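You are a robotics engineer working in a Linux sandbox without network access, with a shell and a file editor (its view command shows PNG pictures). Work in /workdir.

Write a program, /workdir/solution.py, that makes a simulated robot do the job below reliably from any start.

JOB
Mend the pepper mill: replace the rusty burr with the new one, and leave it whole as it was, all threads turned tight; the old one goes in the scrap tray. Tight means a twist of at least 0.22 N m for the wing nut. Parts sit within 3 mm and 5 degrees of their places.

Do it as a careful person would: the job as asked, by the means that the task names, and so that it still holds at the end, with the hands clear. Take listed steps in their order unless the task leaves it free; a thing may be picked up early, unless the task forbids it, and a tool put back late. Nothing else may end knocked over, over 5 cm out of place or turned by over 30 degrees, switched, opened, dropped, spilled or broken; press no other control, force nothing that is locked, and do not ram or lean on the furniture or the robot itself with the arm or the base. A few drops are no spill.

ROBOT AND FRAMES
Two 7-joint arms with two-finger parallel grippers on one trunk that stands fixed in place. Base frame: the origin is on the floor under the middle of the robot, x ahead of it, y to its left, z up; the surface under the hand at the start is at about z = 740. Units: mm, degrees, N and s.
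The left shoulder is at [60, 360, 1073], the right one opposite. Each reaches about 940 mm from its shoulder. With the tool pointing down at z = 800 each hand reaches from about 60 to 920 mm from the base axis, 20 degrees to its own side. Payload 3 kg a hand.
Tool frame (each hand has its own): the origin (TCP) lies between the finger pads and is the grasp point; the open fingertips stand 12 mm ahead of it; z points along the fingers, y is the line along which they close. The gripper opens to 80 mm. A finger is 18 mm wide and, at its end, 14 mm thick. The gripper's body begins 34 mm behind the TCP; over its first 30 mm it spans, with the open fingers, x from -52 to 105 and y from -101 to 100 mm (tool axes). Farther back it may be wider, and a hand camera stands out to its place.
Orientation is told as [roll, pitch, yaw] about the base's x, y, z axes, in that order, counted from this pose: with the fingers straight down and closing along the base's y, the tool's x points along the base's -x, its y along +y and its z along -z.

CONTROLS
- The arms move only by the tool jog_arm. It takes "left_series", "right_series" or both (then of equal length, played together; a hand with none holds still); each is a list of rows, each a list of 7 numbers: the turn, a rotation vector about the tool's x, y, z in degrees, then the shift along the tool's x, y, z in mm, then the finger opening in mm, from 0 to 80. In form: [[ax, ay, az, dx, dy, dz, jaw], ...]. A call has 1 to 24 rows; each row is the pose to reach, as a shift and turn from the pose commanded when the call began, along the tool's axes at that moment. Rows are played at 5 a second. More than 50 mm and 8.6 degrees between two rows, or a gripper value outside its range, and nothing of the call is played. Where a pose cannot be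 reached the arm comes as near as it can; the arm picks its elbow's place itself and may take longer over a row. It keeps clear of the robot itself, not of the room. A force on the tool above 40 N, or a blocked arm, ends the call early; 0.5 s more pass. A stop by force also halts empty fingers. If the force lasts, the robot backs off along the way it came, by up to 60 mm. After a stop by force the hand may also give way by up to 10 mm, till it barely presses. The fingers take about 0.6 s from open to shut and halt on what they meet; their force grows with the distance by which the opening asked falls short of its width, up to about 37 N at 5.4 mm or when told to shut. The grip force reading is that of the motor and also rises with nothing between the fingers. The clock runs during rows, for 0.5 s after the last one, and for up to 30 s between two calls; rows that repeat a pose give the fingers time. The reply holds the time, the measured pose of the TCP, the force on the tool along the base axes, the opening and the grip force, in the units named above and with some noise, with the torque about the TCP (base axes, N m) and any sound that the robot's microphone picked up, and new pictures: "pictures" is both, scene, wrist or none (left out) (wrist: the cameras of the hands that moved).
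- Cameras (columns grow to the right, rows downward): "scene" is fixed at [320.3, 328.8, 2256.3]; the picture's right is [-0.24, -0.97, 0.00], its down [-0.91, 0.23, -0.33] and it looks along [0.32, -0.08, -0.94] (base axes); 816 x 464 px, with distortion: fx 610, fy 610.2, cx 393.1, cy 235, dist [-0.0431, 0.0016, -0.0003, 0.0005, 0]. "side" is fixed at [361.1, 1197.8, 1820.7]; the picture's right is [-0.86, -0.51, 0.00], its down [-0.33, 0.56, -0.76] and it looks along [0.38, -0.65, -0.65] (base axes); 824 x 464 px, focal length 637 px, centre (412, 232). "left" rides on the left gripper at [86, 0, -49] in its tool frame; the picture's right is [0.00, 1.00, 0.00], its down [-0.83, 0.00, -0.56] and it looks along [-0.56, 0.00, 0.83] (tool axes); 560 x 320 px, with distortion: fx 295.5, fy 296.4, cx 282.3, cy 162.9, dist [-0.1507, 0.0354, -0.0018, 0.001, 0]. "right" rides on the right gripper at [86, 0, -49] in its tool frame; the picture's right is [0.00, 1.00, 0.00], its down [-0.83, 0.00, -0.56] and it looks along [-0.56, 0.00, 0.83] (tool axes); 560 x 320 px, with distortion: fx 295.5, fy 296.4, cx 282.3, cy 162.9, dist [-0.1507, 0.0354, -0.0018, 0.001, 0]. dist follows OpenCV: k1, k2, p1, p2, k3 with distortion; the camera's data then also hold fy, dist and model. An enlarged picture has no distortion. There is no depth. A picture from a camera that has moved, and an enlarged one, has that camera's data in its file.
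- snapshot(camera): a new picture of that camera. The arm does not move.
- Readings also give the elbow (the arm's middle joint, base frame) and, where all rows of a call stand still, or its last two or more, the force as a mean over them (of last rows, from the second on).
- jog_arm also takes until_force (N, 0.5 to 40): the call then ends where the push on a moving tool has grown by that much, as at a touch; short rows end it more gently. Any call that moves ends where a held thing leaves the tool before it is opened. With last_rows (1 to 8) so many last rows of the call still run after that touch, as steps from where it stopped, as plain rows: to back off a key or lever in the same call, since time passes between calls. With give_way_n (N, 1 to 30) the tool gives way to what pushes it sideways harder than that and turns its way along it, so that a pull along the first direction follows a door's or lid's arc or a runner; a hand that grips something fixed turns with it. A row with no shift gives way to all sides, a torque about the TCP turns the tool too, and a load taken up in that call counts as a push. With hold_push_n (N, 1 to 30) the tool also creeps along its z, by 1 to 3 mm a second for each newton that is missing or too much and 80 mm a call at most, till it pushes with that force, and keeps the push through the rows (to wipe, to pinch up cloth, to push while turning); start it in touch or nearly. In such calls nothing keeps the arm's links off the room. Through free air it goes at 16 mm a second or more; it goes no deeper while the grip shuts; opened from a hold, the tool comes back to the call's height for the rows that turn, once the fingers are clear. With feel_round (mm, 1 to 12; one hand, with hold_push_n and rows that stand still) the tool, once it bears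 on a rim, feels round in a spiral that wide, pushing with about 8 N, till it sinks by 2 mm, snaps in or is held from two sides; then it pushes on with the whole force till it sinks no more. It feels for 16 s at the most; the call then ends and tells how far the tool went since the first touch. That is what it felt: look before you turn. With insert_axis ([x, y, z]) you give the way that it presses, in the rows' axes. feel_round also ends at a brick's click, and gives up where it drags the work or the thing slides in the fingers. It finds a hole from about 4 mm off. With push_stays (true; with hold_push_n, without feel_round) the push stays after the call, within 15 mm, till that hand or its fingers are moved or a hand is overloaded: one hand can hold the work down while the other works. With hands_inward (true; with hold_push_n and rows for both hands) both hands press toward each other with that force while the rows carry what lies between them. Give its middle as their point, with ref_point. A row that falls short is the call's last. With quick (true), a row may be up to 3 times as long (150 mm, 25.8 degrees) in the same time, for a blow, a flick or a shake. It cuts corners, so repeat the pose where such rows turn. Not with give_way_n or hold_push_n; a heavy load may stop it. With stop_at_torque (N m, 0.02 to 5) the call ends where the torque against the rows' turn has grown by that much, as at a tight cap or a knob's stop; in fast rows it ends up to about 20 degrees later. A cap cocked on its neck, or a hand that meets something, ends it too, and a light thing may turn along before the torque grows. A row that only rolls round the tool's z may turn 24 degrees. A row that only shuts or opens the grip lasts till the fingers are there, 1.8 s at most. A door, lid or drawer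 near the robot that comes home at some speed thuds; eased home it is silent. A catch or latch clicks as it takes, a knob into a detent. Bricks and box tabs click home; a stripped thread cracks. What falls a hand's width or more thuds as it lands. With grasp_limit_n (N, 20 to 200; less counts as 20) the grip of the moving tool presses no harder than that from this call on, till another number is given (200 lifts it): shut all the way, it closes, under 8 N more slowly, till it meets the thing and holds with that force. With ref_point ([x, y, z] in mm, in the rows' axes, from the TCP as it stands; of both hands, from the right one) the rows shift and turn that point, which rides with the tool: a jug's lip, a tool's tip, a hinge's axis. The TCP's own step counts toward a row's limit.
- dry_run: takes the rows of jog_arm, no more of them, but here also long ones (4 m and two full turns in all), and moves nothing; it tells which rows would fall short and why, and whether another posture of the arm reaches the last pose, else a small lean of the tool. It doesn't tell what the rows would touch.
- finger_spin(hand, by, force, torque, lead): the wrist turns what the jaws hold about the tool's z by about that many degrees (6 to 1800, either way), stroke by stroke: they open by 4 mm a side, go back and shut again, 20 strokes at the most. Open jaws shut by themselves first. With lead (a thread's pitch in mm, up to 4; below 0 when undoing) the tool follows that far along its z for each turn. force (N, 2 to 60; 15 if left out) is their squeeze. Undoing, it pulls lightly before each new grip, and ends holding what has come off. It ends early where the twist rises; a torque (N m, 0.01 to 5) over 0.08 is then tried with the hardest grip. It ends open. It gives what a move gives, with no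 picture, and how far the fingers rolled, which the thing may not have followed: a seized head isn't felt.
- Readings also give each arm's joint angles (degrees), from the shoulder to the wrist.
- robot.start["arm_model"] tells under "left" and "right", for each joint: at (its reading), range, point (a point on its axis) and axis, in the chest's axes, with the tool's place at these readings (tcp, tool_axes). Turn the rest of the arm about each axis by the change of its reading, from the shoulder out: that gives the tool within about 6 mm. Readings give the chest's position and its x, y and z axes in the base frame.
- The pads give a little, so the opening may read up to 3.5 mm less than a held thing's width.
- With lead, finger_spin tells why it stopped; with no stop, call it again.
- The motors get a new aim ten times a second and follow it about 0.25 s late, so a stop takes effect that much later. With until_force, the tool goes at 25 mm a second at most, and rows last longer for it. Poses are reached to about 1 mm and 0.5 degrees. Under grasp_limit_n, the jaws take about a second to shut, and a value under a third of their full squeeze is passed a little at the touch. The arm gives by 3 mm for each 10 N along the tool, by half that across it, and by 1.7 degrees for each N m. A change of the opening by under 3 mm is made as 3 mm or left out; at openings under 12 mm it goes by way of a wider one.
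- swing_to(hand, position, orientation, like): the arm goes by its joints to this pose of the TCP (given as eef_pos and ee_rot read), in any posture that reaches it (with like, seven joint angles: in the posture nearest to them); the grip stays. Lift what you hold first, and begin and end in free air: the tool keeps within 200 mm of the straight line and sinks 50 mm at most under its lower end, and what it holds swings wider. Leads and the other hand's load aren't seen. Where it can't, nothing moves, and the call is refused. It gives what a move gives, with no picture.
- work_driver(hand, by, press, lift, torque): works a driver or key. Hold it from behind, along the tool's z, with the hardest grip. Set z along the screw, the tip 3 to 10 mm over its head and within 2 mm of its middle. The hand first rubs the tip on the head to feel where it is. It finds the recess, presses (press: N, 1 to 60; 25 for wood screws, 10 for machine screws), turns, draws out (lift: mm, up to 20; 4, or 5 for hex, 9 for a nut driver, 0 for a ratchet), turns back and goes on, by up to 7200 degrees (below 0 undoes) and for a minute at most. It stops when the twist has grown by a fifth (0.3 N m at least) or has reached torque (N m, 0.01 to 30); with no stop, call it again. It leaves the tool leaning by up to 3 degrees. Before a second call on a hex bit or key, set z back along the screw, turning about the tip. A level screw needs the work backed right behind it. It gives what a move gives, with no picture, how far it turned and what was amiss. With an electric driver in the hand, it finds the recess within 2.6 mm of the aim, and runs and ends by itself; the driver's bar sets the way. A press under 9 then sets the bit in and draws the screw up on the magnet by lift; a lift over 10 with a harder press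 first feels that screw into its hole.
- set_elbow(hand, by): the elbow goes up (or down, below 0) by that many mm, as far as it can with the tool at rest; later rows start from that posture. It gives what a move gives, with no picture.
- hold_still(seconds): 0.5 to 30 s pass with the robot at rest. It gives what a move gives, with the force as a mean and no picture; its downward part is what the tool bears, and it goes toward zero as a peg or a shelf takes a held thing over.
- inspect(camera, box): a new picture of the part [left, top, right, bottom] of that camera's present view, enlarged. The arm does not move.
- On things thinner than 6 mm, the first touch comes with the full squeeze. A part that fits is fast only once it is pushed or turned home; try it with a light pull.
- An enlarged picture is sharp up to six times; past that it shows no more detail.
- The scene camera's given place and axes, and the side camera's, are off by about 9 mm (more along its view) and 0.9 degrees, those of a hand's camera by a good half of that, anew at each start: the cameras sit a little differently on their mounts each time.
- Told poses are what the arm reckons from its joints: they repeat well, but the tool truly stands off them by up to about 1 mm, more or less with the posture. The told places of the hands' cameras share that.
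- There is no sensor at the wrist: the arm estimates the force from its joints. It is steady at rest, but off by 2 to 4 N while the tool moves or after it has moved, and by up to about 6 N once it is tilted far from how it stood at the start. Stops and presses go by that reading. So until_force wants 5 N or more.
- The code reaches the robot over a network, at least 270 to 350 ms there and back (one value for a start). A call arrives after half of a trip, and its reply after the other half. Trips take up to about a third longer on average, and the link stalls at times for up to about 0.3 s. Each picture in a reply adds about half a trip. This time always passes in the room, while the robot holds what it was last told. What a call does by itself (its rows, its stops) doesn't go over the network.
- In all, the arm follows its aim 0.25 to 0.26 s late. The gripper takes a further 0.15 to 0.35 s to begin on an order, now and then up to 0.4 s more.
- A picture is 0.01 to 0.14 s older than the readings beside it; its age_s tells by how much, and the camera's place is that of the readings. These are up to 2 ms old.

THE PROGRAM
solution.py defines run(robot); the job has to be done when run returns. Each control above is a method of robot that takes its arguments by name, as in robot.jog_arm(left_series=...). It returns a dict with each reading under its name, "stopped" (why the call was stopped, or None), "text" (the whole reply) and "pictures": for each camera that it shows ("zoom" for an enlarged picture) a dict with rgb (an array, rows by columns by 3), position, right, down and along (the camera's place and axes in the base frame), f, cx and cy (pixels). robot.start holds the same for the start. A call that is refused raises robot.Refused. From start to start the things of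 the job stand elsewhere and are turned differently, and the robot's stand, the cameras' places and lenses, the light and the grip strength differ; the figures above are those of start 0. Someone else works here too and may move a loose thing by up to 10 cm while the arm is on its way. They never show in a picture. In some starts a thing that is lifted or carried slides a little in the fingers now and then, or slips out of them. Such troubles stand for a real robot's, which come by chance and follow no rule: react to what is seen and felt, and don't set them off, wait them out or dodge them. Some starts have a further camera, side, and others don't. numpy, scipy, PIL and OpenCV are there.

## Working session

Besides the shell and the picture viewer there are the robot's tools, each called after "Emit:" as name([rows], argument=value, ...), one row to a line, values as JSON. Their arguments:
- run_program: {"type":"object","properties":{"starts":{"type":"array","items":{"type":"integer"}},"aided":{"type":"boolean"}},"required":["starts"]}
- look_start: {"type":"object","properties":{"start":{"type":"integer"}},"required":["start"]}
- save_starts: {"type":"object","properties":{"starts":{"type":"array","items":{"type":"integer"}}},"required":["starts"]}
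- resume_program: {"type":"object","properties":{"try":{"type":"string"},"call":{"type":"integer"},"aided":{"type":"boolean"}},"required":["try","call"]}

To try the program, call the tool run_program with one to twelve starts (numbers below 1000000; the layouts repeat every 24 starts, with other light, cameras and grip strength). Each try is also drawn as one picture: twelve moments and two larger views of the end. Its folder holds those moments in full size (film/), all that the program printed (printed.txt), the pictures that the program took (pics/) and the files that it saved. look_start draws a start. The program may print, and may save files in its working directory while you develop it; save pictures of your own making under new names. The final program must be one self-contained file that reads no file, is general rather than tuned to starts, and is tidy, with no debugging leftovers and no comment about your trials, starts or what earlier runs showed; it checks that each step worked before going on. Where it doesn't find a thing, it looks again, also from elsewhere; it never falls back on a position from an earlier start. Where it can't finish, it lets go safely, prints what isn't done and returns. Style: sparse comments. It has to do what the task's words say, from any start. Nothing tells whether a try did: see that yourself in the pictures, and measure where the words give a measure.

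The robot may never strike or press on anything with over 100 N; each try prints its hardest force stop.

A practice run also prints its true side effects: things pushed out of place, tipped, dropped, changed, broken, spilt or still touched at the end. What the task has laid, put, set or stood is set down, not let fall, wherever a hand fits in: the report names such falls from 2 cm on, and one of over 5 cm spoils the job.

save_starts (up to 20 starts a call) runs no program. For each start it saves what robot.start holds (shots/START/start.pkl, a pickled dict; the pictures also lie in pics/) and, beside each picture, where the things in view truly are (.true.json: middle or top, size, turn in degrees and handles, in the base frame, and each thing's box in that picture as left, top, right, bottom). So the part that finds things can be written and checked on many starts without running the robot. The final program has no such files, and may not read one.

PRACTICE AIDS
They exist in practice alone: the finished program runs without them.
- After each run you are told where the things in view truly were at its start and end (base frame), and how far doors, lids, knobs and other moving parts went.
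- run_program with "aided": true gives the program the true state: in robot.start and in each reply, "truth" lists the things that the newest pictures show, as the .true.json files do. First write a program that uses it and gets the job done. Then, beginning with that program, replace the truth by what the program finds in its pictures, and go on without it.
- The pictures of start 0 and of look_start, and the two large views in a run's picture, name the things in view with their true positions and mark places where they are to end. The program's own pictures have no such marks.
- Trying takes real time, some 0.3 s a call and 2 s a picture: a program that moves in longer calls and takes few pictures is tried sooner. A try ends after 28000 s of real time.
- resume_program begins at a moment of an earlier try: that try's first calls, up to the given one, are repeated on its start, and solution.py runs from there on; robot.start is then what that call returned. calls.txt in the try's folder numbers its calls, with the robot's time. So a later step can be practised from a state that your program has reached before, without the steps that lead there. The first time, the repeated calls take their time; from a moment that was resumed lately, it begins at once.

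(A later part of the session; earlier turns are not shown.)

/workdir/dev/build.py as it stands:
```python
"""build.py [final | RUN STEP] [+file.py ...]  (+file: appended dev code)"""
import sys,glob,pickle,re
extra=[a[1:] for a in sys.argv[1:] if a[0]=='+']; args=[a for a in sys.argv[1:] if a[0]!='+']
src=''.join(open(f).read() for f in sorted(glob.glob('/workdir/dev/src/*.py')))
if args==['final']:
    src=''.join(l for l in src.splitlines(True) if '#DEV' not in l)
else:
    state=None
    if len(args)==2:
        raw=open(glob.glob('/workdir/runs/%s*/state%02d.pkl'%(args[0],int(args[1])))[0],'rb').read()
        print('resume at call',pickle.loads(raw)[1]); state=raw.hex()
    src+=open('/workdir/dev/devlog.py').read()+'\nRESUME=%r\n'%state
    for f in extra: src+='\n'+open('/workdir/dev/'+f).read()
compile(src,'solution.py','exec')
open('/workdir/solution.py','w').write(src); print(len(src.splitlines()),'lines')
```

Emit:
run_program(starts=[2000,2001,2002,2003,2004,2005,2006,2007,2008,2009,2010,2011], aided=false)

```text
start 2000: the program ran to its end; ended at 1317 s after 617 calls; force stops 0; side effects: none; picture: runs/058_start2000/film.png
truly, at the start (base frame, mm): burr middle [700.0, -9.0, 813.0], turned -122.0 degrees; green hopper middle [800.0, 120.0, 840.0], turned -90.0 degrees; red bridge middle [800.0, 120.0, 883.0], turned -90.0 degrees; crank middle [833.0, 101.0, 927.0], turned -30.0 degrees; wing nut middle [800.0, 180.0, 892.0], turned -90.0 degrees; wing nut middle [800.0, 60.0, 892.0], turned -90.0 degrees; rusty burr middle [800.0, 120.0, 861.0], turned -90.0 degrees; scrap tray top [820.0, -195.0, 744.0], turned -90.0 degrees
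truly, at the end (base frame, mm): burr middle [800.0, 120.0, 861.0], turned -149.0 degrees; green hopper middle [800.0, 119.0, 840.0], turned -95.0 degrees; red bridge middle [801.0, 119.0, 883.0], turned -90.0 degrees; crank middle [834.0, 100.0, 927.0], turned -29.0 degrees; wing nut middle [800.0, 180.0, 893.0], turned 84.0 degrees; wing nut middle [800.0, 60.0, 892.0], turned 121.0 degrees; rusty burr middle [820.0, -194.0, 757.0], turned 91.0 degrees; scrap tray top [820.0, -195.0, 744.0], turned -90.0 degrees
The mill is mended.

start 2001: the program ran to its end; ended at 1337 s after 544 calls; force stops 0; side effects: none; picture: runs/058_start2001/film.png
truly, at the start (base frame, mm): burr middle [664.0, 42.0, 813.0], turned -116.0 degrees; green hopper middle [800.0, 120.0, 840.0], turned -90.0 degrees; red bridge middle [800.0, 120.0, 883.0], turned -90.0 degrees; crank middle [833.0, 101.0, 927.0], turned -30.0 degrees; wing nut middle [800.0, 180.0, 892.0], turned -90.0 degrees; wing nut middle [800.0, 60.0, 892.0], turned -90.0 degrees; rusty burr middle [800.0, 120.0, 861.0], turned -90.0 degrees; scrap tray top [820.0, -195.0, 744.0], turned -90.0 degrees; spindle block middle [664.0, 42.0, 750.0], turned -116.0 degrees; scrap tray middle [820.0, -195.0, 754.0], turned -90.0 degrees
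truly, at the end (base frame, mm): burr middle [800.0, 120.0, 861.0], turned -149.0 degrees; green hopper middle [800.0, 120.0, 840.0], turned -94.0 degrees; red bridge middle [801.0, 119.0, 883.0], turned -90.0 degrees; crank middle [834.0, 101.0, 927.0], turned -29.0 degrees; wing nut middle [800.0, 180.0, 893.0], turned 87.0 degrees; wing nut middle [800.0, 60.0, 892.0], turned -136.0 degrees; rusty burr middle [822.0, -195.0, 757.0], turned 91.0 degrees; scrap tray top [820.0, -195.0, 744.0], turned -90.0 degrees
The mill is mended.

start 2002: the program ran to its end; ended at 1133 s after 476 calls; force stops 0; side effects: none; picture: runs/058_start2002/film.png
truly, at the start (base frame, mm): burr middle [643.0, -37.0, 813.0], turned -74.0 degrees; green hopper middle [800.0, 120.0, 840.0], turned -90.0 degrees; red bridge middle [800.0, 120.0, 883.0], turned -90.0 degrees; crank middle [833.0, 101.0, 927.0], turned -30.0 degrees; wing nut middle [800.0, 180.0, 892.0], turned -90.0 degrees; wing nut middle [800.0, 60.0, 892.0], turned -90.0 degrees; rusty burr middle [800.0, 120.0, 861.0], turned -90.0 degrees; scrap tray top [820.0, -195.0, 744.0], turned -90.0 degrees; spindle block middle [643.0, -37.0, 750.0], turned -74.0 degrees
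truly, at the end (base frame, mm): burr middle [800.0, 120.0, 861.0], turned -88.0 degrees; green hopper middle [800.0, 119.0, 840.0], turned -94.0 degrees; red bridge middle [801.0, 119.0, 883.0], turned -90.0 degrees; crank middle [834.0, 102.0, 927.0], turned -28.0 degrees; wing nut middle [800.0, 180.0, 893.0], turned 86.0 degrees; wing nut middle [800.0, 60.0, 892.0], turned -143.0 degrees; rusty burr middle [820.0, -194.0, 757.0], turned 91.0 degrees; scrap tray top [820.0, -195.0, 744.0], turned -90.0 degrees
The mill is mended.

start 2003: the program ran to its end; ended at 1186 s after 501 calls; force stops 0; side effects: none; picture: runs/058_start2003/film.png
truly, at the start (base frame, mm): burr middle [788.0, -58.0, 813.0], turned -112.0 degrees; green hopper middle [800.0, 120.0, 840.0], turned -90.0 degrees; red bridge middle [800.0, 120.0, 883.0], turned -90.0 degrees; crank middle [833.0, 101.0, 927.0], turned -30.0 degrees; wing nut middle [800.0, 180.0, 892.0], turned -90.0 degrees; wing nut middle [800.0, 60.0, 892.0], turned -90.0 degrees; rusty burr middle [800.0, 120.0, 861.0], turned -90.0 degrees; scrap tray top [820.0, -195.0, 744.0], turned -90.0 degrees; scrap tray middle [820.0, -195.0, 754.0], turned -90.0 degrees; spindle block middle [788.0, -58.0, 750.0], turned -112.0 degrees
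truly, at the end (base frame, mm): burr middle [800.0, 120.0, 861.0], turned -147.0 degrees; green hopper middle [801.0, 119.0, 840.0], turned -91.0 degrees; red bridge middle [801.0, 119.0, 883.0], turned -90.0 degrees; crank middle [834.0, 103.0, 927.0], turned -27.0 degrees; wing nut middle [800.0, 180.0, 893.0], turned 63.0 degrees; wing nut middle [800.0, 60.0, 892.0], turned -131.0 degrees; rusty burr middle [820.0, -188.0, 757.0], turned 91.0 degrees; scrap tray top [820.0, -195.0, 744.0], turned -90.0 degrees
The mill is mended.

start 2004: the program ran to its end; ended at 1223 s after 520 calls; force stops 0; side effects: none; picture: runs/058_start2004/film.png
truly, at the start (base frame, mm): burr middle [788.0, -50.0, 813.0], turned -59.0 degrees; green hopper middle [800.0, 120.0, 840.0], turned -90.0 degrees; red bridge middle [800.0, 120.0, 883.0], turned -90.0 degrees; crank middle [833.0, 101.0, 927.0], turned -30.0 degrees; wing nut middle [800.0, 180.0, 892.0], turned -90.0 degrees; wing nut middle [800.0, 60.0, 892.0], turned -90.0 degrees; rusty burr middle [800.0, 120.0, 861.0], turned -90.0 degrees; scrap tray top [820.0, -195.0, 744.0], turned -90.0 degrees
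truly, at the end (base frame, mm): burr middle [800.0, 120.0, 861.0], turned -29.0 degrees; green hopper middle [801.0, 119.0, 840.0], turned -92.0 degrees; red bridge middle [801.0, 119.0, 883.0], turned -90.0 degrees; crank middle [834.0, 101.0, 927.0], turned -29.0 degrees; wing nut middle [800.0, 180.0, 893.0], turned 84.0 degrees; wing nut middle [800.0, 60.0, 892.0], turned 163.0 degrees; rusty burr middle [820.0, -201.0, 757.0], turned 92.0 degrees; scrap tray top [820.0, -195.0, 744.0], turned -90.0 degrees
The mill is mended.

start 2005: the program ran to its end; ended at 1234 s after 531 calls; force stops 0; side effects: none; picture: runs/058_start2005/film.png
truly, at the start (base frame, mm): burr middle [670.0, 64.0, 813.0], turned -109.0 degrees; green hopper middle [800.0, 120.0, 840.0], turned -90.0 degrees; red bridge middle [800.0, 120.0, 883.0], turned -90.0 degrees; crank middle [833.0, 101.0, 927.0], turned -30.0 degrees; wing nut middle [800.0, 180.0, 892.0], turned -90.0 degrees; wing nut middle [800.0, 60.0, 892.0], turned -90.0 degrees; rusty burr middle [800.0, 120.0, 861.0], turned -90.0 degrees; scrap tray top [820.0, -195.0, 744.0], turned -90.0 degrees; scrap tray middle [820.0, -195.0, 754.0], turned -90.0 degrees; spindle block middle [670.0, 64.0, 750.0], turned -109.0 degrees
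truly, at the end (base frame, mm): burr middle [801.0, 120.0, 861.0], turned -149.0 degrees; green hopper middle [801.0, 120.0, 840.0], turned -92.0 degrees; red bridge middle [801.0, 119.0, 883.0], turned -90.0 degrees; crank middle [834.0, 101.0, 927.0], turned -29.0 degrees; wing nut middle [800.0, 180.0, 893.0], turned 87.0 degrees; wing nut middle [800.0, 60.0, 892.0], turned -168.0 degrees; rusty burr middle [820.0, -196.0, 757.0], turned 90.0 degrees; scrap tray top [820.0, -195.0, 744.0], turned -90.0 degrees
The mill is mended.

start 2006: the program ran to its end; ended at 1154 s after 461 calls; force stops 0; side effects: none; picture: runs/058_start2006/film.png
truly, at the start (base frame, mm): burr middle [654.0, -29.0, 813.0], turned -107.0 degrees; green hopper middle [800.0, 120.0, 840.0], turned -90.0 degrees; red bridge middle [800.0, 120.0, 883.0], turned -90.0 degrees; crank middle [833.0, 101.0, 927.0], turned -30.0 degrees; wing nut middle [800.0, 180.0, 892.0], turned -90.0 degrees; wing nut middle [800.0, 60.0, 892.0], turned -90.0 degrees; rusty burr middle [800.0, 120.0, 861.0], turned -90.0 degrees; scrap tray top [820.0, -195.0, 744.0], turned -90.0 degrees; spindle block middle [654.0, -29.0, 750.0], turned -107.0 degrees; scrap tray middle [820.0, -195.0, 754.0], turned -90.0 degrees
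truly, at the end (base frame, mm): burr middle [800.0, 120.0, 861.0], turned -91.0 degrees; green hopper middle [800.0, 119.0, 840.0], turned -94.0 degrees; red bridge middle [801.0, 120.0, 883.0], turned -90.0 degrees; crank middle [833.0, 100.0, 927.0], turned -31.0 degrees; wing nut middle [800.0, 180.0, 893.0], turned 62.0 degrees; wing nut middle [800.0, 60.0, 892.0], turned -125.0 degrees; rusty burr middle [818.0, -187.0, 757.0], turned 90.0 degrees; scrap tray top [820.0, -195.0, 744.0], turned -90.0 degrees
The mill is mended.

start 2007: the program ran to its end; ended at 1215 s after 555 calls; force stops 0; side effects: none; picture: runs/058_start2007/film.png
truly, at the start (base frame, mm): burr middle [637.0, 38.0, 813.0], turned -96.0 degrees; green hopper middle [800.0, 120.0, 840.0], turned -90.0 degrees; red bridge middle [800.0, 120.0, 883.0], turned -90.0 degrees; crank middle [833.0, 101.0, 927.0], turned -30.0 degrees; wing nut middle [800.0, 180.0, 892.0], turned -90.0 degrees; wing nut middle [800.0, 60.0, 892.0], turned -90.0 degrees; rusty burr middle [800.0, 120.0, 861.0], turned -90.0 degrees; scrap tray top [820.0, -195.0, 744.0], turned -90.0 degrees
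truly, at the end (base frame, mm): burr middle [800.0, 120.0, 861.0], turned -89.0 degrees; green hopper middle [801.0, 119.0, 840.0], turned -95.0 degrees; red bridge middle [801.0, 119.0, 883.0], turned -90.0 degrees; crank middle [834.0, 101.0, 927.0], turned -29.0 degrees; wing nut middle [800.0, 180.0, 893.0], turned 62.0 degrees; wing nut middle [800.0, 60.0, 892.0], turned 155.0 degrees; rusty burr middle [820.0, -196.0, 757.0], turned 89.0 degrees; scrap tray top [820.0, -196.0, 744.0], turned -90.0 degrees
The mill is mended.

start 2008: the program ran to its end; ended at 1231 s after 542 calls; force stops 0; side effects: none; picture: runs/058_start2008/film.png
truly, at the start (base frame, mm): burr middle [776.0, -53.0, 813.0], turned -103.0 degrees; green hopper middle [800.0, 120.0, 840.0], turned -90.0 degrees; red bridge middle [800.0, 120.0, 883.0], turned -90.0 degrees; crank middle [833.0, 101.0, 927.0], turned -30.0 degrees; wing nut middle [800.0, 180.0, 892.0], turned -90.0 degrees; wing nut middle [800.0, 60.0, 892.0], turned -90.0 degrees; rusty burr middle [800.0, 120.0, 861.0], turned -90.0 degrees; scrap tray top [820.0, -195.0, 744.0], turned -90.0 degrees
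truly, at the end (base frame, mm): burr middle [800.0, 120.0, 861.0], turned -149.0 degrees; green hopper middle [801.0, 119.0, 840.0], turned -92.0 degrees; red bridge middle [801.0, 119.0, 883.0], turned -90.0 degrees; crank middle [834.0, 101.0, 927.0], turned -29.0 degrees; wing nut middle [800.0, 180.0, 893.0], turned 84.0 degrees; wing nut middle [800.0, 60.0, 892.0], turned 140.0 degrees; rusty burr middle [820.0, -193.0, 757.0], turned 91.0 degrees; scrap tray top [820.0, -195.0, 744.0], turned -90.0 degrees
The mill is mended.

start 2009: the program ran to its end; ended at 1662 s after 743 calls; force stops 1, the hardest at 40 N; side effects: none; picture: runs/058_start2009/film.png
truly, at the start (base frame, mm): burr middle [666.0, 15.0, 813.0], turned -66.0 degrees; green hopper middle [800.0, 120.0, 840.0], turned -90.0 degrees; red bridge middle [800.0, 120.0, 883.0], turned -90.0 degrees; crank middle [833.0, 101.0, 927.0], turned -30.0 degrees; wing nut middle [800.0, 180.0, 892.0], turned -90.0 degrees; wing nut middle [800.0, 60.0, 892.0], turned -90.0 degrees; rusty burr middle [800.0, 120.0, 861.0], turned -90.0 degrees; scrap tray top [820.0, -195.0, 744.0], turned -90.0 degrees; spindle block middle [666.0, 15.0, 750.0], turned -66.0 degrees; scrap tray middle [820.0, -195.0, 754.0], turned -90.0 degrees
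truly, at the end (base frame, mm): burr middle [800.0, 120.0, 861.0], turned -88.0 degrees; green hopper middle [800.0, 120.0, 840.0], turned -91.0 degrees; red bridge middle [801.0, 119.0, 883.0], turned -90.0 degrees; crank middle [834.0, 101.0, 927.0], turned -28.0 degrees; wing nut middle [800.0, 180.0, 893.0], turned 86.0 degrees; wing nut middle [800.0, 60.0, 892.0], turned -170.0 degrees; rusty burr middle [820.0, -194.0, 757.0], turned 92.0 degrees; scrap tray top [820.0, -195.0, 744.0], turned -90.0 degrees
The mill is mended.

start 2010: the program ran to its end; ended at 1785 s after 931 calls; force stops 0; side effects: none; picture: runs/058_start2010/film.png
truly, at the start (base frame, mm): burr middle [669.0, -46.0, 813.0], turned -98.0 degrees; green hopper middle [800.0, 120.0, 840.0], turned -90.0 degrees; red bridge middle [800.0, 120.0, 883.0], turned -90.0 degrees; crank middle [833.0, 101.0, 927.0], turned -30.0 degrees; wing nut middle [800.0, 180.0, 892.0], turned -90.0 degrees; wing nut middle [800.0, 60.0, 892.0], turned -90.0 degrees; rusty burr middle [800.0, 120.0, 861.0], turned -90.0 degrees; scrap tray top [820.0, -195.0, 744.0], turned -90.0 degrees; spindle block middle [669.0, -46.0, 750.0], turned -98.0 degrees
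truly, at the end (base frame, mm): burr middle [801.0, 120.0, 861.0], turned -82.0 degrees; green hopper middle [532.0, 93.0, 772.0], turned -166.0 degrees; red bridge middle [609.0, 250.0, 751.0], turned -91.0 degrees; crank middle [700.0, 572.0, 757.0], turned 28.0 degrees; wing nut middle [640.0, 472.0, 750.0], turned 16.0 degrees; wing nut middle [683.0, 302.0, 750.0], turned 5.0 degrees; rusty burr middle [819.0, -196.0, 757.0], turned 92.0 degrees; scrap tray top [820.0, -195.0, 744.0], turned -90.0 degrees
Stopped: the hopper does not get to its place. Not done: put on the hopper; put on the bridge; screw on the first wing nut; screw on the second wing nut; put on the crank.

start 2011: the program ran to its end; ended at 1211 s after 522 calls; force stops 0; side effects: none; picture: runs/058_start2011/film.png
truly, at the start (base frame, mm): burr middle [642.0, -38.0, 813.0], turned -126.0 degrees; green hopper middle [800.0, 120.0, 840.0], turned -90.0 degrees; red bridge middle [800.0, 120.0, 883.0], turned -90.0 degrees; crank middle [833.0, 101.0, 927.0], turned -30.0 degrees; wing nut middle [800.0, 180.0, 892.0], turned -90.0 degrees; wing nut middle [800.0, 60.0, 892.0], turned -90.0 degrees; rusty burr middle [800.0, 120.0, 861.0], turned -90.0 degrees; scrap tray top [820.0, -195.0, 744.0], turned -90.0 degrees; spindle block middle [642.0, -38.0, 750.0], turned -126.0 degrees; scrap tray middle [820.0, -195.0, 754.0], turned -90.0 degrees
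truly, at the end (base frame, mm): burr middle [800.0, 120.0, 861.0], turned -149.0 degrees; green hopper middle [801.0, 120.0, 840.0], turned -97.0 degrees; red bridge middle [801.0, 119.0, 883.0], turned -90.0 degrees; crank middle [834.0, 101.0, 927.0], turned -29.0 degrees; wing nut middle [800.0, 180.0, 893.0], turned 87.0 degrees; wing nut middle [800.0, 60.0, 892.0], turned 178.0 degrees; rusty burr middle [817.0, -198.0, 757.0], turned 91.0 degrees; scrap tray top [820.0, -195.0, 744.0], turned -90.0 degrees
The mill is mended.
```

View /workdir/runs/058_start2010/film.png

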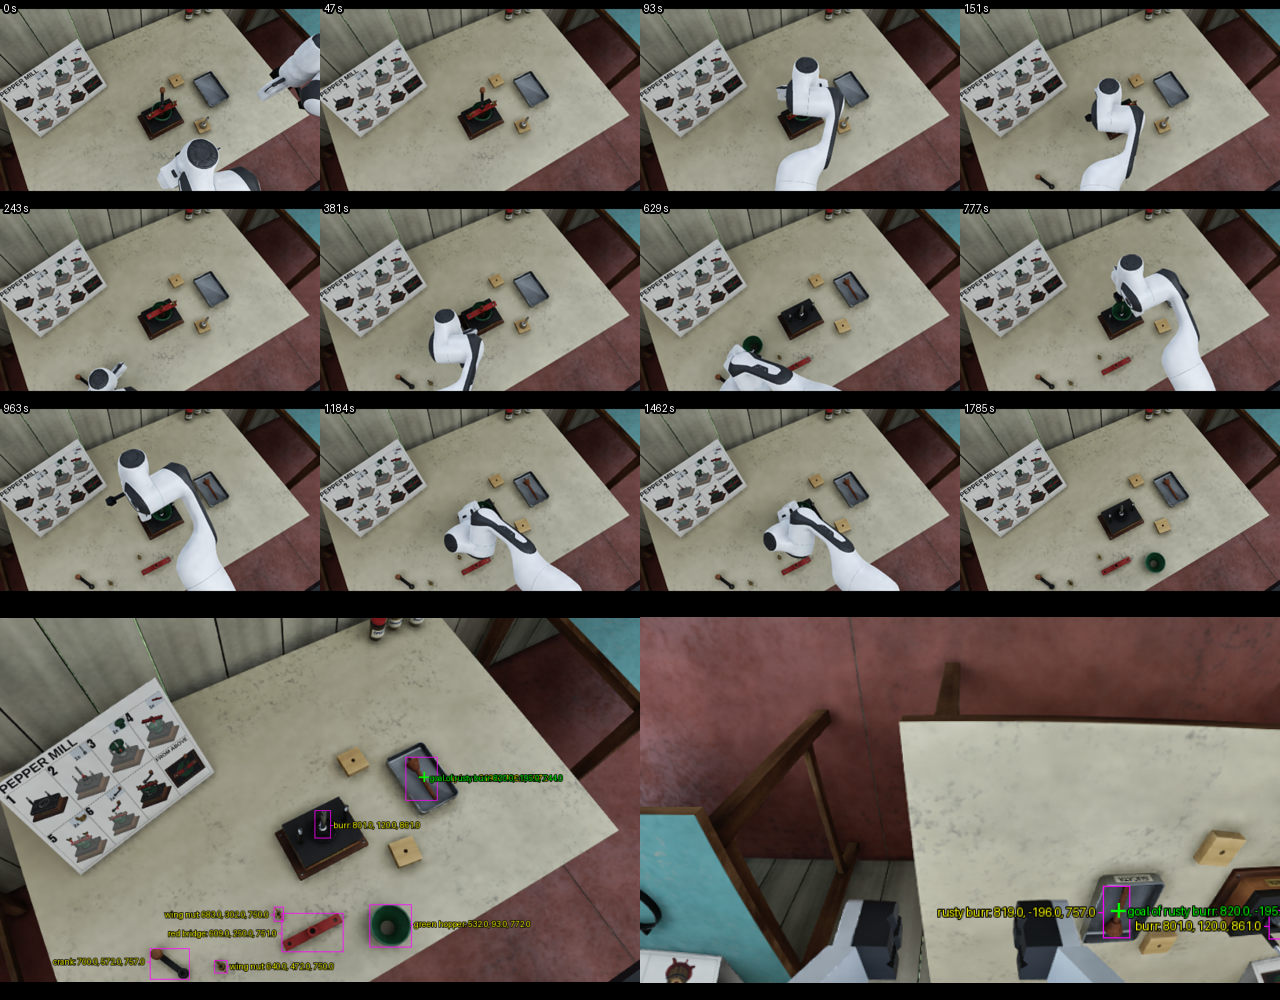

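```bash
cd /workdir && cp solution.py dev/final_v10.py && ls runs/058_start2010 && ls runs/058_start2010/pics | wc -l && sed -n 1,5p runs/058_start2010/calls.txt | cut -c1-300 && wc runs/058_start2010/calls.txt
```

```text
calls.txt
film
film.png
pics
printed.txt
solution.py
204
1 2.8 s jog_arm
2 5.4 s jog_arm
3 5.8 s snapshot
4 9.9 s jog_arm
5 11.0 s jog_arm
  931  3724 18957 runs/058_start2010/calls.txt
```

```bash
cd /workdir && ls runs/058_start2010/pics | grep png | tr '\n' ' '; echo; grep -n snapshot runs/058_start2010/calls.txt | awk '{printf "%s@%s ", $1, $2}' | sed 's/[0-9]*://g'; echo; cat dev/mont.py; ls runs/058_start2010/film
```

```text
000_left.png 000_right.png 000_scene.png 000_side.png 004_scene.png 006_left.png 009_left.png 012_left.png 014_left.png 017_left.png 020_left.png 022_left.png 027_right.png 030_right.png 033_right.png 036_right.png 040_left.png 043_left.png 048_left.png 061_left.png 072_left.png 075_left.png 117_left.png 126_left.png 129_left.png 172_left.png 174_left.png 177_left.png 180_left.png 182_left.png 185_left.png 192_left.png 201_left.png 204_left.png 212_left.png 224_right.png 236_right.png 245_right.png 250_left.png 261_left.png 276_left.png 279_left.png 281_left.png 284_left.png 286_left.png 288_left.png 290_left.png 293_left.png 303_left.png 311_left.png 387_left.png 389_left.png 392_left.png 395_left.png 397_left.png 406_left.png 414_left.png 469_left.png 471_left.png 474_left.png 477_left.png 479_left.png 491_left.png 493_left.png 496_left.png 498_left.png 507_left.png 514_left.png 694_left.png 699_left.png 707_left.png 710_left.png 712_left.png 714_left.png 716_left.png 718_left.png 729_left.png 739_left.png 741_left.png 743_left.png 746_left.png 748_left.png 757_left.png 769_left.png 771_left.png 773_left.png 776_left.png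 778_left.png 784_left.png 792_left.png 955_left.png 959_left.png 967_left.png 971_left.png 973_left.png 975_left.png 977_left.png 979_left.png 991_left.png 993_left.png 995_left.png 997_left.png 
3@5.8 
import sys,glob,os
from PIL import Image,ImageDraw
# usage: mont.py out cols scale files...
out,cols,sc=sys.argv[1],int(sys.argv[2]),float(sys.argv[3])
fs=sys.argv[4:]
ims=[Image.open(f).convert('RGB') for f in fs]
w,h=int(560*sc),int(320*sc)
W=Image.new('RGB',(w*cols,h*((len(ims)+cols-1)//cols)))
for i,(f,im) in enumerate(zip(fs,ims)):
    k=min(w/im.width,h/im.height); im=im.resize((int(im.width*k),int(im.height*k)),Image.LANCZOS)
    d=ImageDraw.Draw(im); d.rectangle([0,0,110,12],fill='black'); d.text((2,0),os.path.basename(f)[:-4],fill='yellow')
    W.paste(im,((i%cols)*w,(i//cols)*h))
W.save(out)
00_0s.png
01_47s.png
02_93s.png
03_151s.png
04_243s.png
05_381s.png
06_629s.png
07_777s.png
08_963s.png
09_1184s.png
10_1462s.png
11_1785s.png
```

```bash
cd /workdir && P=runs/058_start2010/pics; python dev/mont.py /tmp/m1.png 4 0.7 $(for n in 276 279 281 284 286 288 290 293 303 311 387 389 392 395 397 406 414 469 471 474; do echo $P/${n}_left.png; done); python dev/mont.py /tmp/m2.png 4 0.7 $(for n in 477 479 491 493 496 498 507 514 694 699 707 710 712 714 716 718 729 739 741 743; do echo $P/${n}_left.png; done); sed -n 255,330p runs/058_start2010/calls.txt | tr '\n' ';'
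```

```text
255 650.1 s jog_arm;256 652.3 s jog_arm;257 653.5 s jog_arm;258 654.8 s jog_arm;259 659.0 s jog_arm;260 663.2 s jog_arm;261 664.8 s jog_arm;262 665.9 s jog_arm;263 667.5 s jog_arm;264 668.7 s jog_arm;265 670.0 s jog_arm;266 671.6 s jog_arm;267 673.1 s jog_arm;268 674.1 s jog_arm;269 675.4 s jog_arm;270 676.6 s jog_arm;271 678.2 s jog_arm;272 679.2 s jog_arm;273 680.5 s jog_arm;274 681.7 s jog_arm;275 683.0 s jog_arm;276 684.8 s jog_arm;277 686.4 s jog_arm;278 687.4 s jog_arm;279 688.7 s jog_arm;280 689.9 s jog_arm;281 691.2 s jog_arm;282 693.1 s jog_arm;283 694.6 s jog_arm;284 695.7 s jog_arm;285 697.0 s jog_arm;286 698.2 s jog_arm;287 699.5 s jog_arm;288 701.3 s jog_arm;289 702.9 s jog_arm;290 704.0 s jog_arm;291 705.3 s jog_arm;292 706.5 s jog_arm;293 707.8 s jog_arm;294 709.5 s jog_arm;295 711.0 s jog_arm;296 712.1 s jog_arm;297 713.3 s jog_arm;298 714.6 s jog_arm;299 715.8 s jog_arm;300 717.4 s jog_arm;301 719.0 s jog_arm;302 720.1 s jog_arm;303 721.4 s jog_arm;304 722.6 s jog_arm;305 724.6 s jog_arm;306 726.2 s jog_arm;307 727.3 s jog_arm;308 729.3 s jog_arm;309 730.6 s jog_arm;310 732.0 s jog_arm;311 733.1 s jog_arm;312 734.4 s jog_arm;313 735.6 s jog_arm;314 736.9 s jog_arm;315 738.5 s jog_arm;316 739.5 s jog_arm;317 740.8 s jog_arm;318 742.0 s jog_arm;319 743.3 s jog_arm;320 744.7 s jog_arm;321 745.8 s jog_arm;322 747.1 s jog_arm;323 748.3 s jog_arm;324 749.6 s jog_arm;325 751.1 s jog_arm;326 752.2 s jog_arm;327 753.4 s jog_arm;328 754.7 s jog_arm;329 755.9 s jog_arm;330 757.8 s jog_arm;
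```

View /tmp/m1.png

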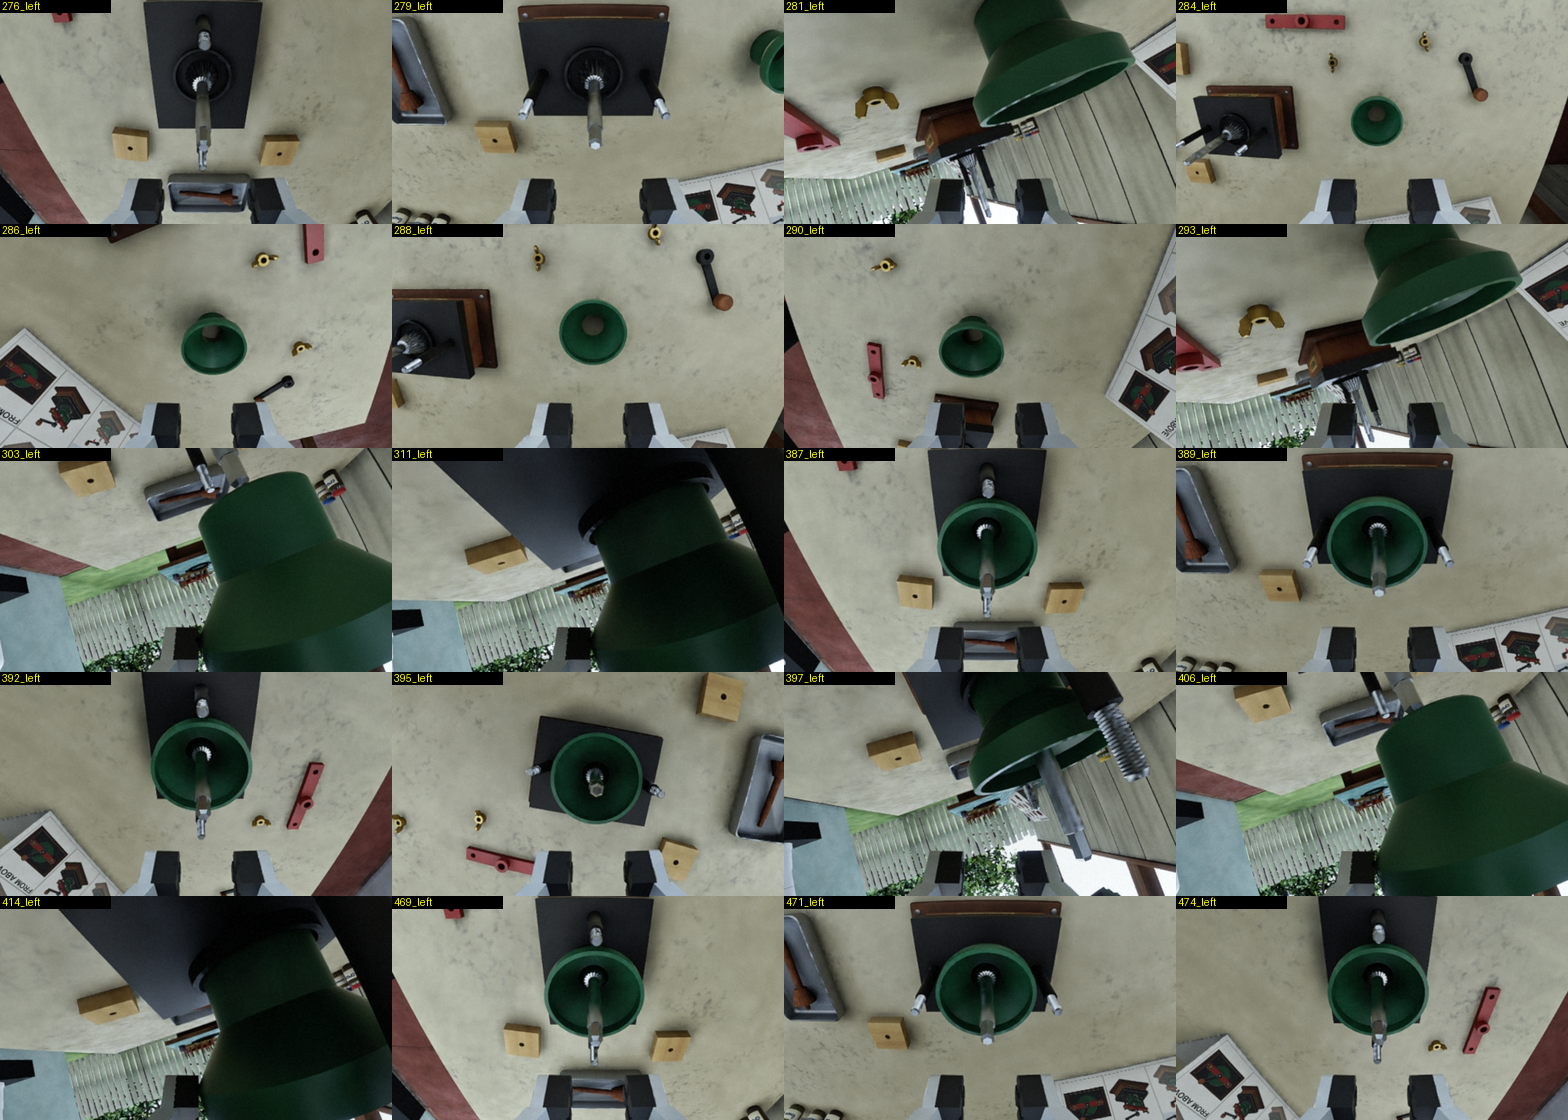

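View /tmp/m2.png

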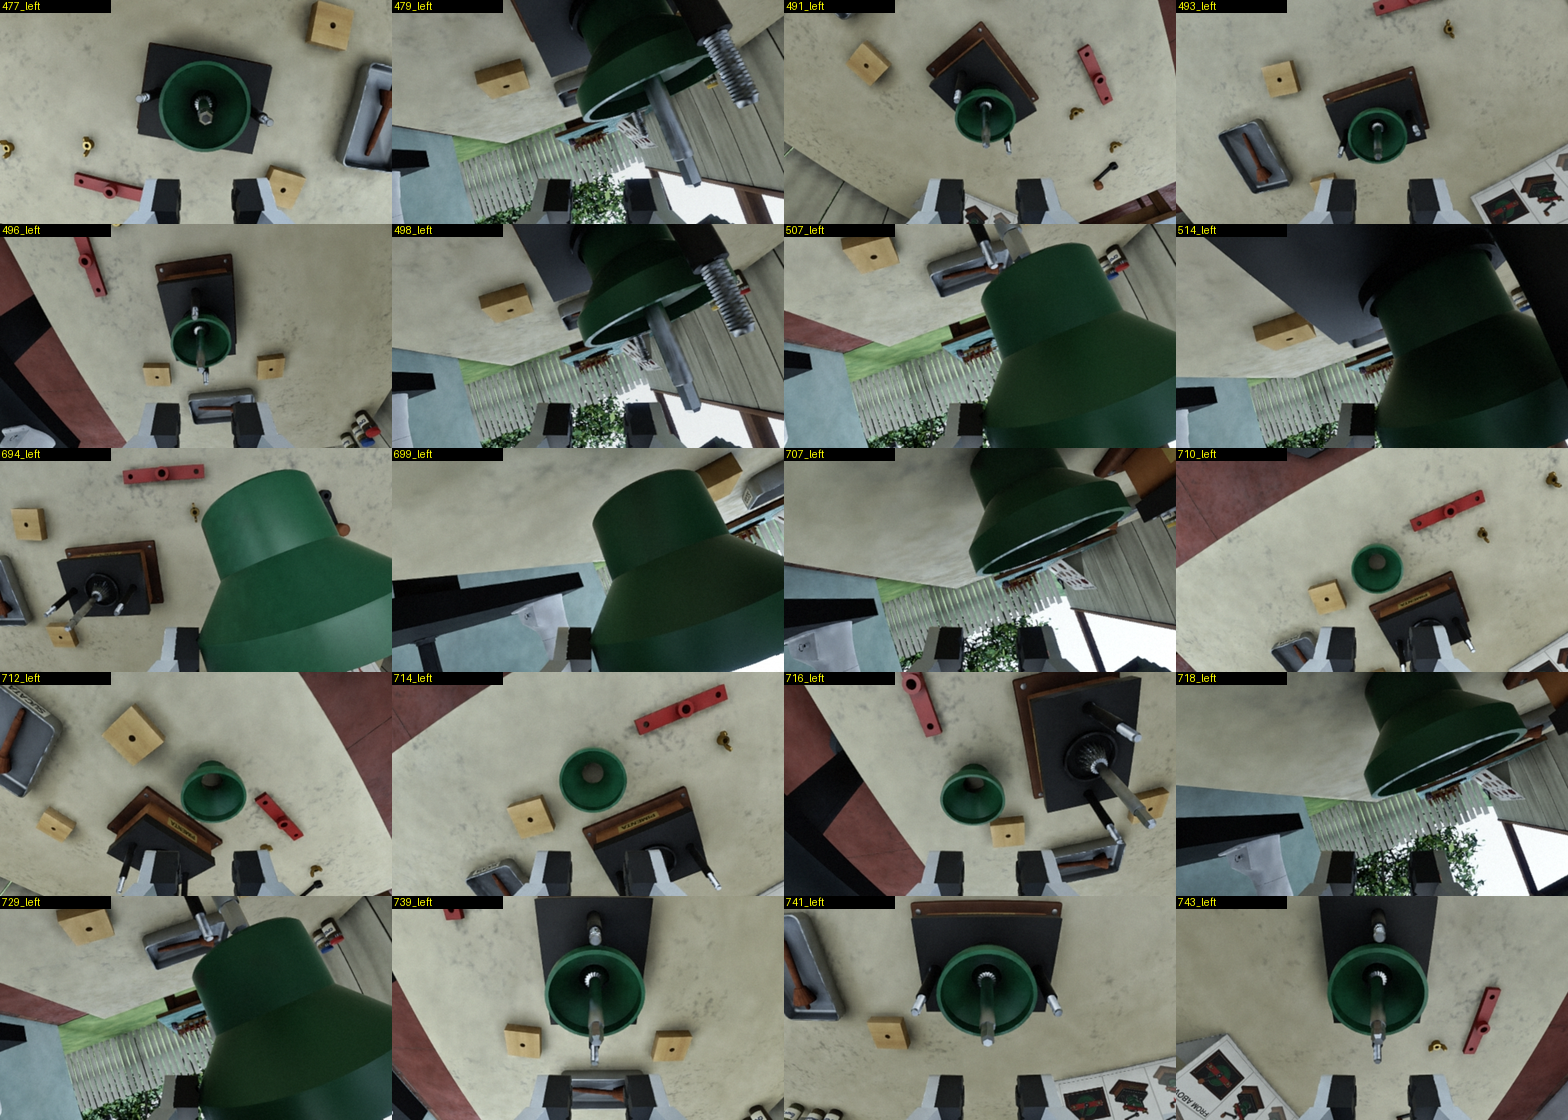

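```bash
cd /workdir && python dev/build.py && grep -c DEV solution.py
```

```text
1850 lines
41
```

Emit:
run_program(starts=[2010,2009], aided=true)

```text
start 2010: the program ran to its end; ended at 1218 s after 521 calls; force stops 0; side effects: none; picture: runs/059_start2010/film.png
truly, at the start (base frame, mm): burr middle [669.0, -46.0, 813.0], turned -98.0 degrees; green hopper middle [800.0, 120.0, 840.0], turned -90.0 degrees; red bridge middle [800.0, 120.0, 883.0], turned -90.0 degrees; crank middle [833.0, 101.0, 927.0], turned -30.0 degrees; wing nut middle [800.0, 180.0, 892.0], turned -90.0 degrees; wing nut middle [800.0, 60.0, 892.0], turned -90.0 degrees; rusty burr middle [800.0, 120.0, 861.0], turned -90.0 degrees; scrap tray top [820.0, -195.0, 744.0], turned -90.0 degrees; spindle block middle [669.0, -46.0, 750.0], turned -98.0 degrees
truly, at the end (base frame, mm): burr middle [800.0, 120.0, 861.0], turned -87.0 degrees; green hopper middle [800.0, 120.0, 840.0], turned -102.0 degrees; red bridge middle [630.0, 250.0, 751.0], turned -91.0 degrees; crank middle [700.0, 570.0, 757.0], turned 27.0 degrees; wing nut middle [641.0, 471.0, 750.0], turned -2.0 degrees; wing nut middle [640.0, 391.0, 750.0], turned 9.0 degrees; rusty burr middle [820.0, -200.0, 757.0], turned 92.0 degrees; scrap tray top [820.0, -195.0, 744.0], turned -90.0 degrees
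Stopped: the hopper does not get to its place. Not done: put on the hopper; put on the bridge; screw on the first wing nut; screw on the second wing nut; put on the crank.

start 2009: the program ran to its end; ended at 3945 s after 2384 calls; force stops 21, the hardest at 51 N; side effects: none; picture: runs/059_start2009/film.png
truly, at the start (base frame, mm): burr middle [666.0, 15.0, 813.0], turned -66.0 degrees; green hopper middle [800.0, 120.0, 840.0], turned -90.0 degrees; red bridge middle [800.0, 120.0, 883.0], turned -90.0 degrees; crank middle [833.0, 101.0, 927.0], turned -30.0 degrees; wing nut middle [800.0, 180.0, 892.0], turned -90.0 degrees; wing nut middle [800.0, 60.0, 892.0], turned -90.0 degrees; rusty burr middle [800.0, 120.0, 861.0], turned -90.0 degrees; scrap tray top [820.0, -195.0, 744.0], turned -90.0 degrees; spindle block middle [666.0, 15.0, 750.0], turned -66.0 degrees; scrap tray middle [820.0, -195.0, 754.0], turned -90.0 degrees
truly, at the end (base frame, mm): burr middle [801.0, 120.0, 861.0], turned -118.0 degrees; green hopper middle [800.0, 120.0, 840.0], turned -83.0 degrees; red bridge middle [801.0, 120.0, 883.0], turned -90.0 degrees; crank middle [821.0, 87.0, 927.0], turned -58.0 degrees; wing nut middle [800.0, 180.0, 893.0], turned 89.0 degrees; wing nut middle [800.0, 60.0, 892.0], turned 85.0 degrees; rusty burr middle [819.0, -194.0, 757.0], turned 91.0 degrees; scrap tray top [820.0, -195.0, 744.0], turned -90.0 degrees
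Stopped: the crank does not get to its place. Not done: put on the crank.
```

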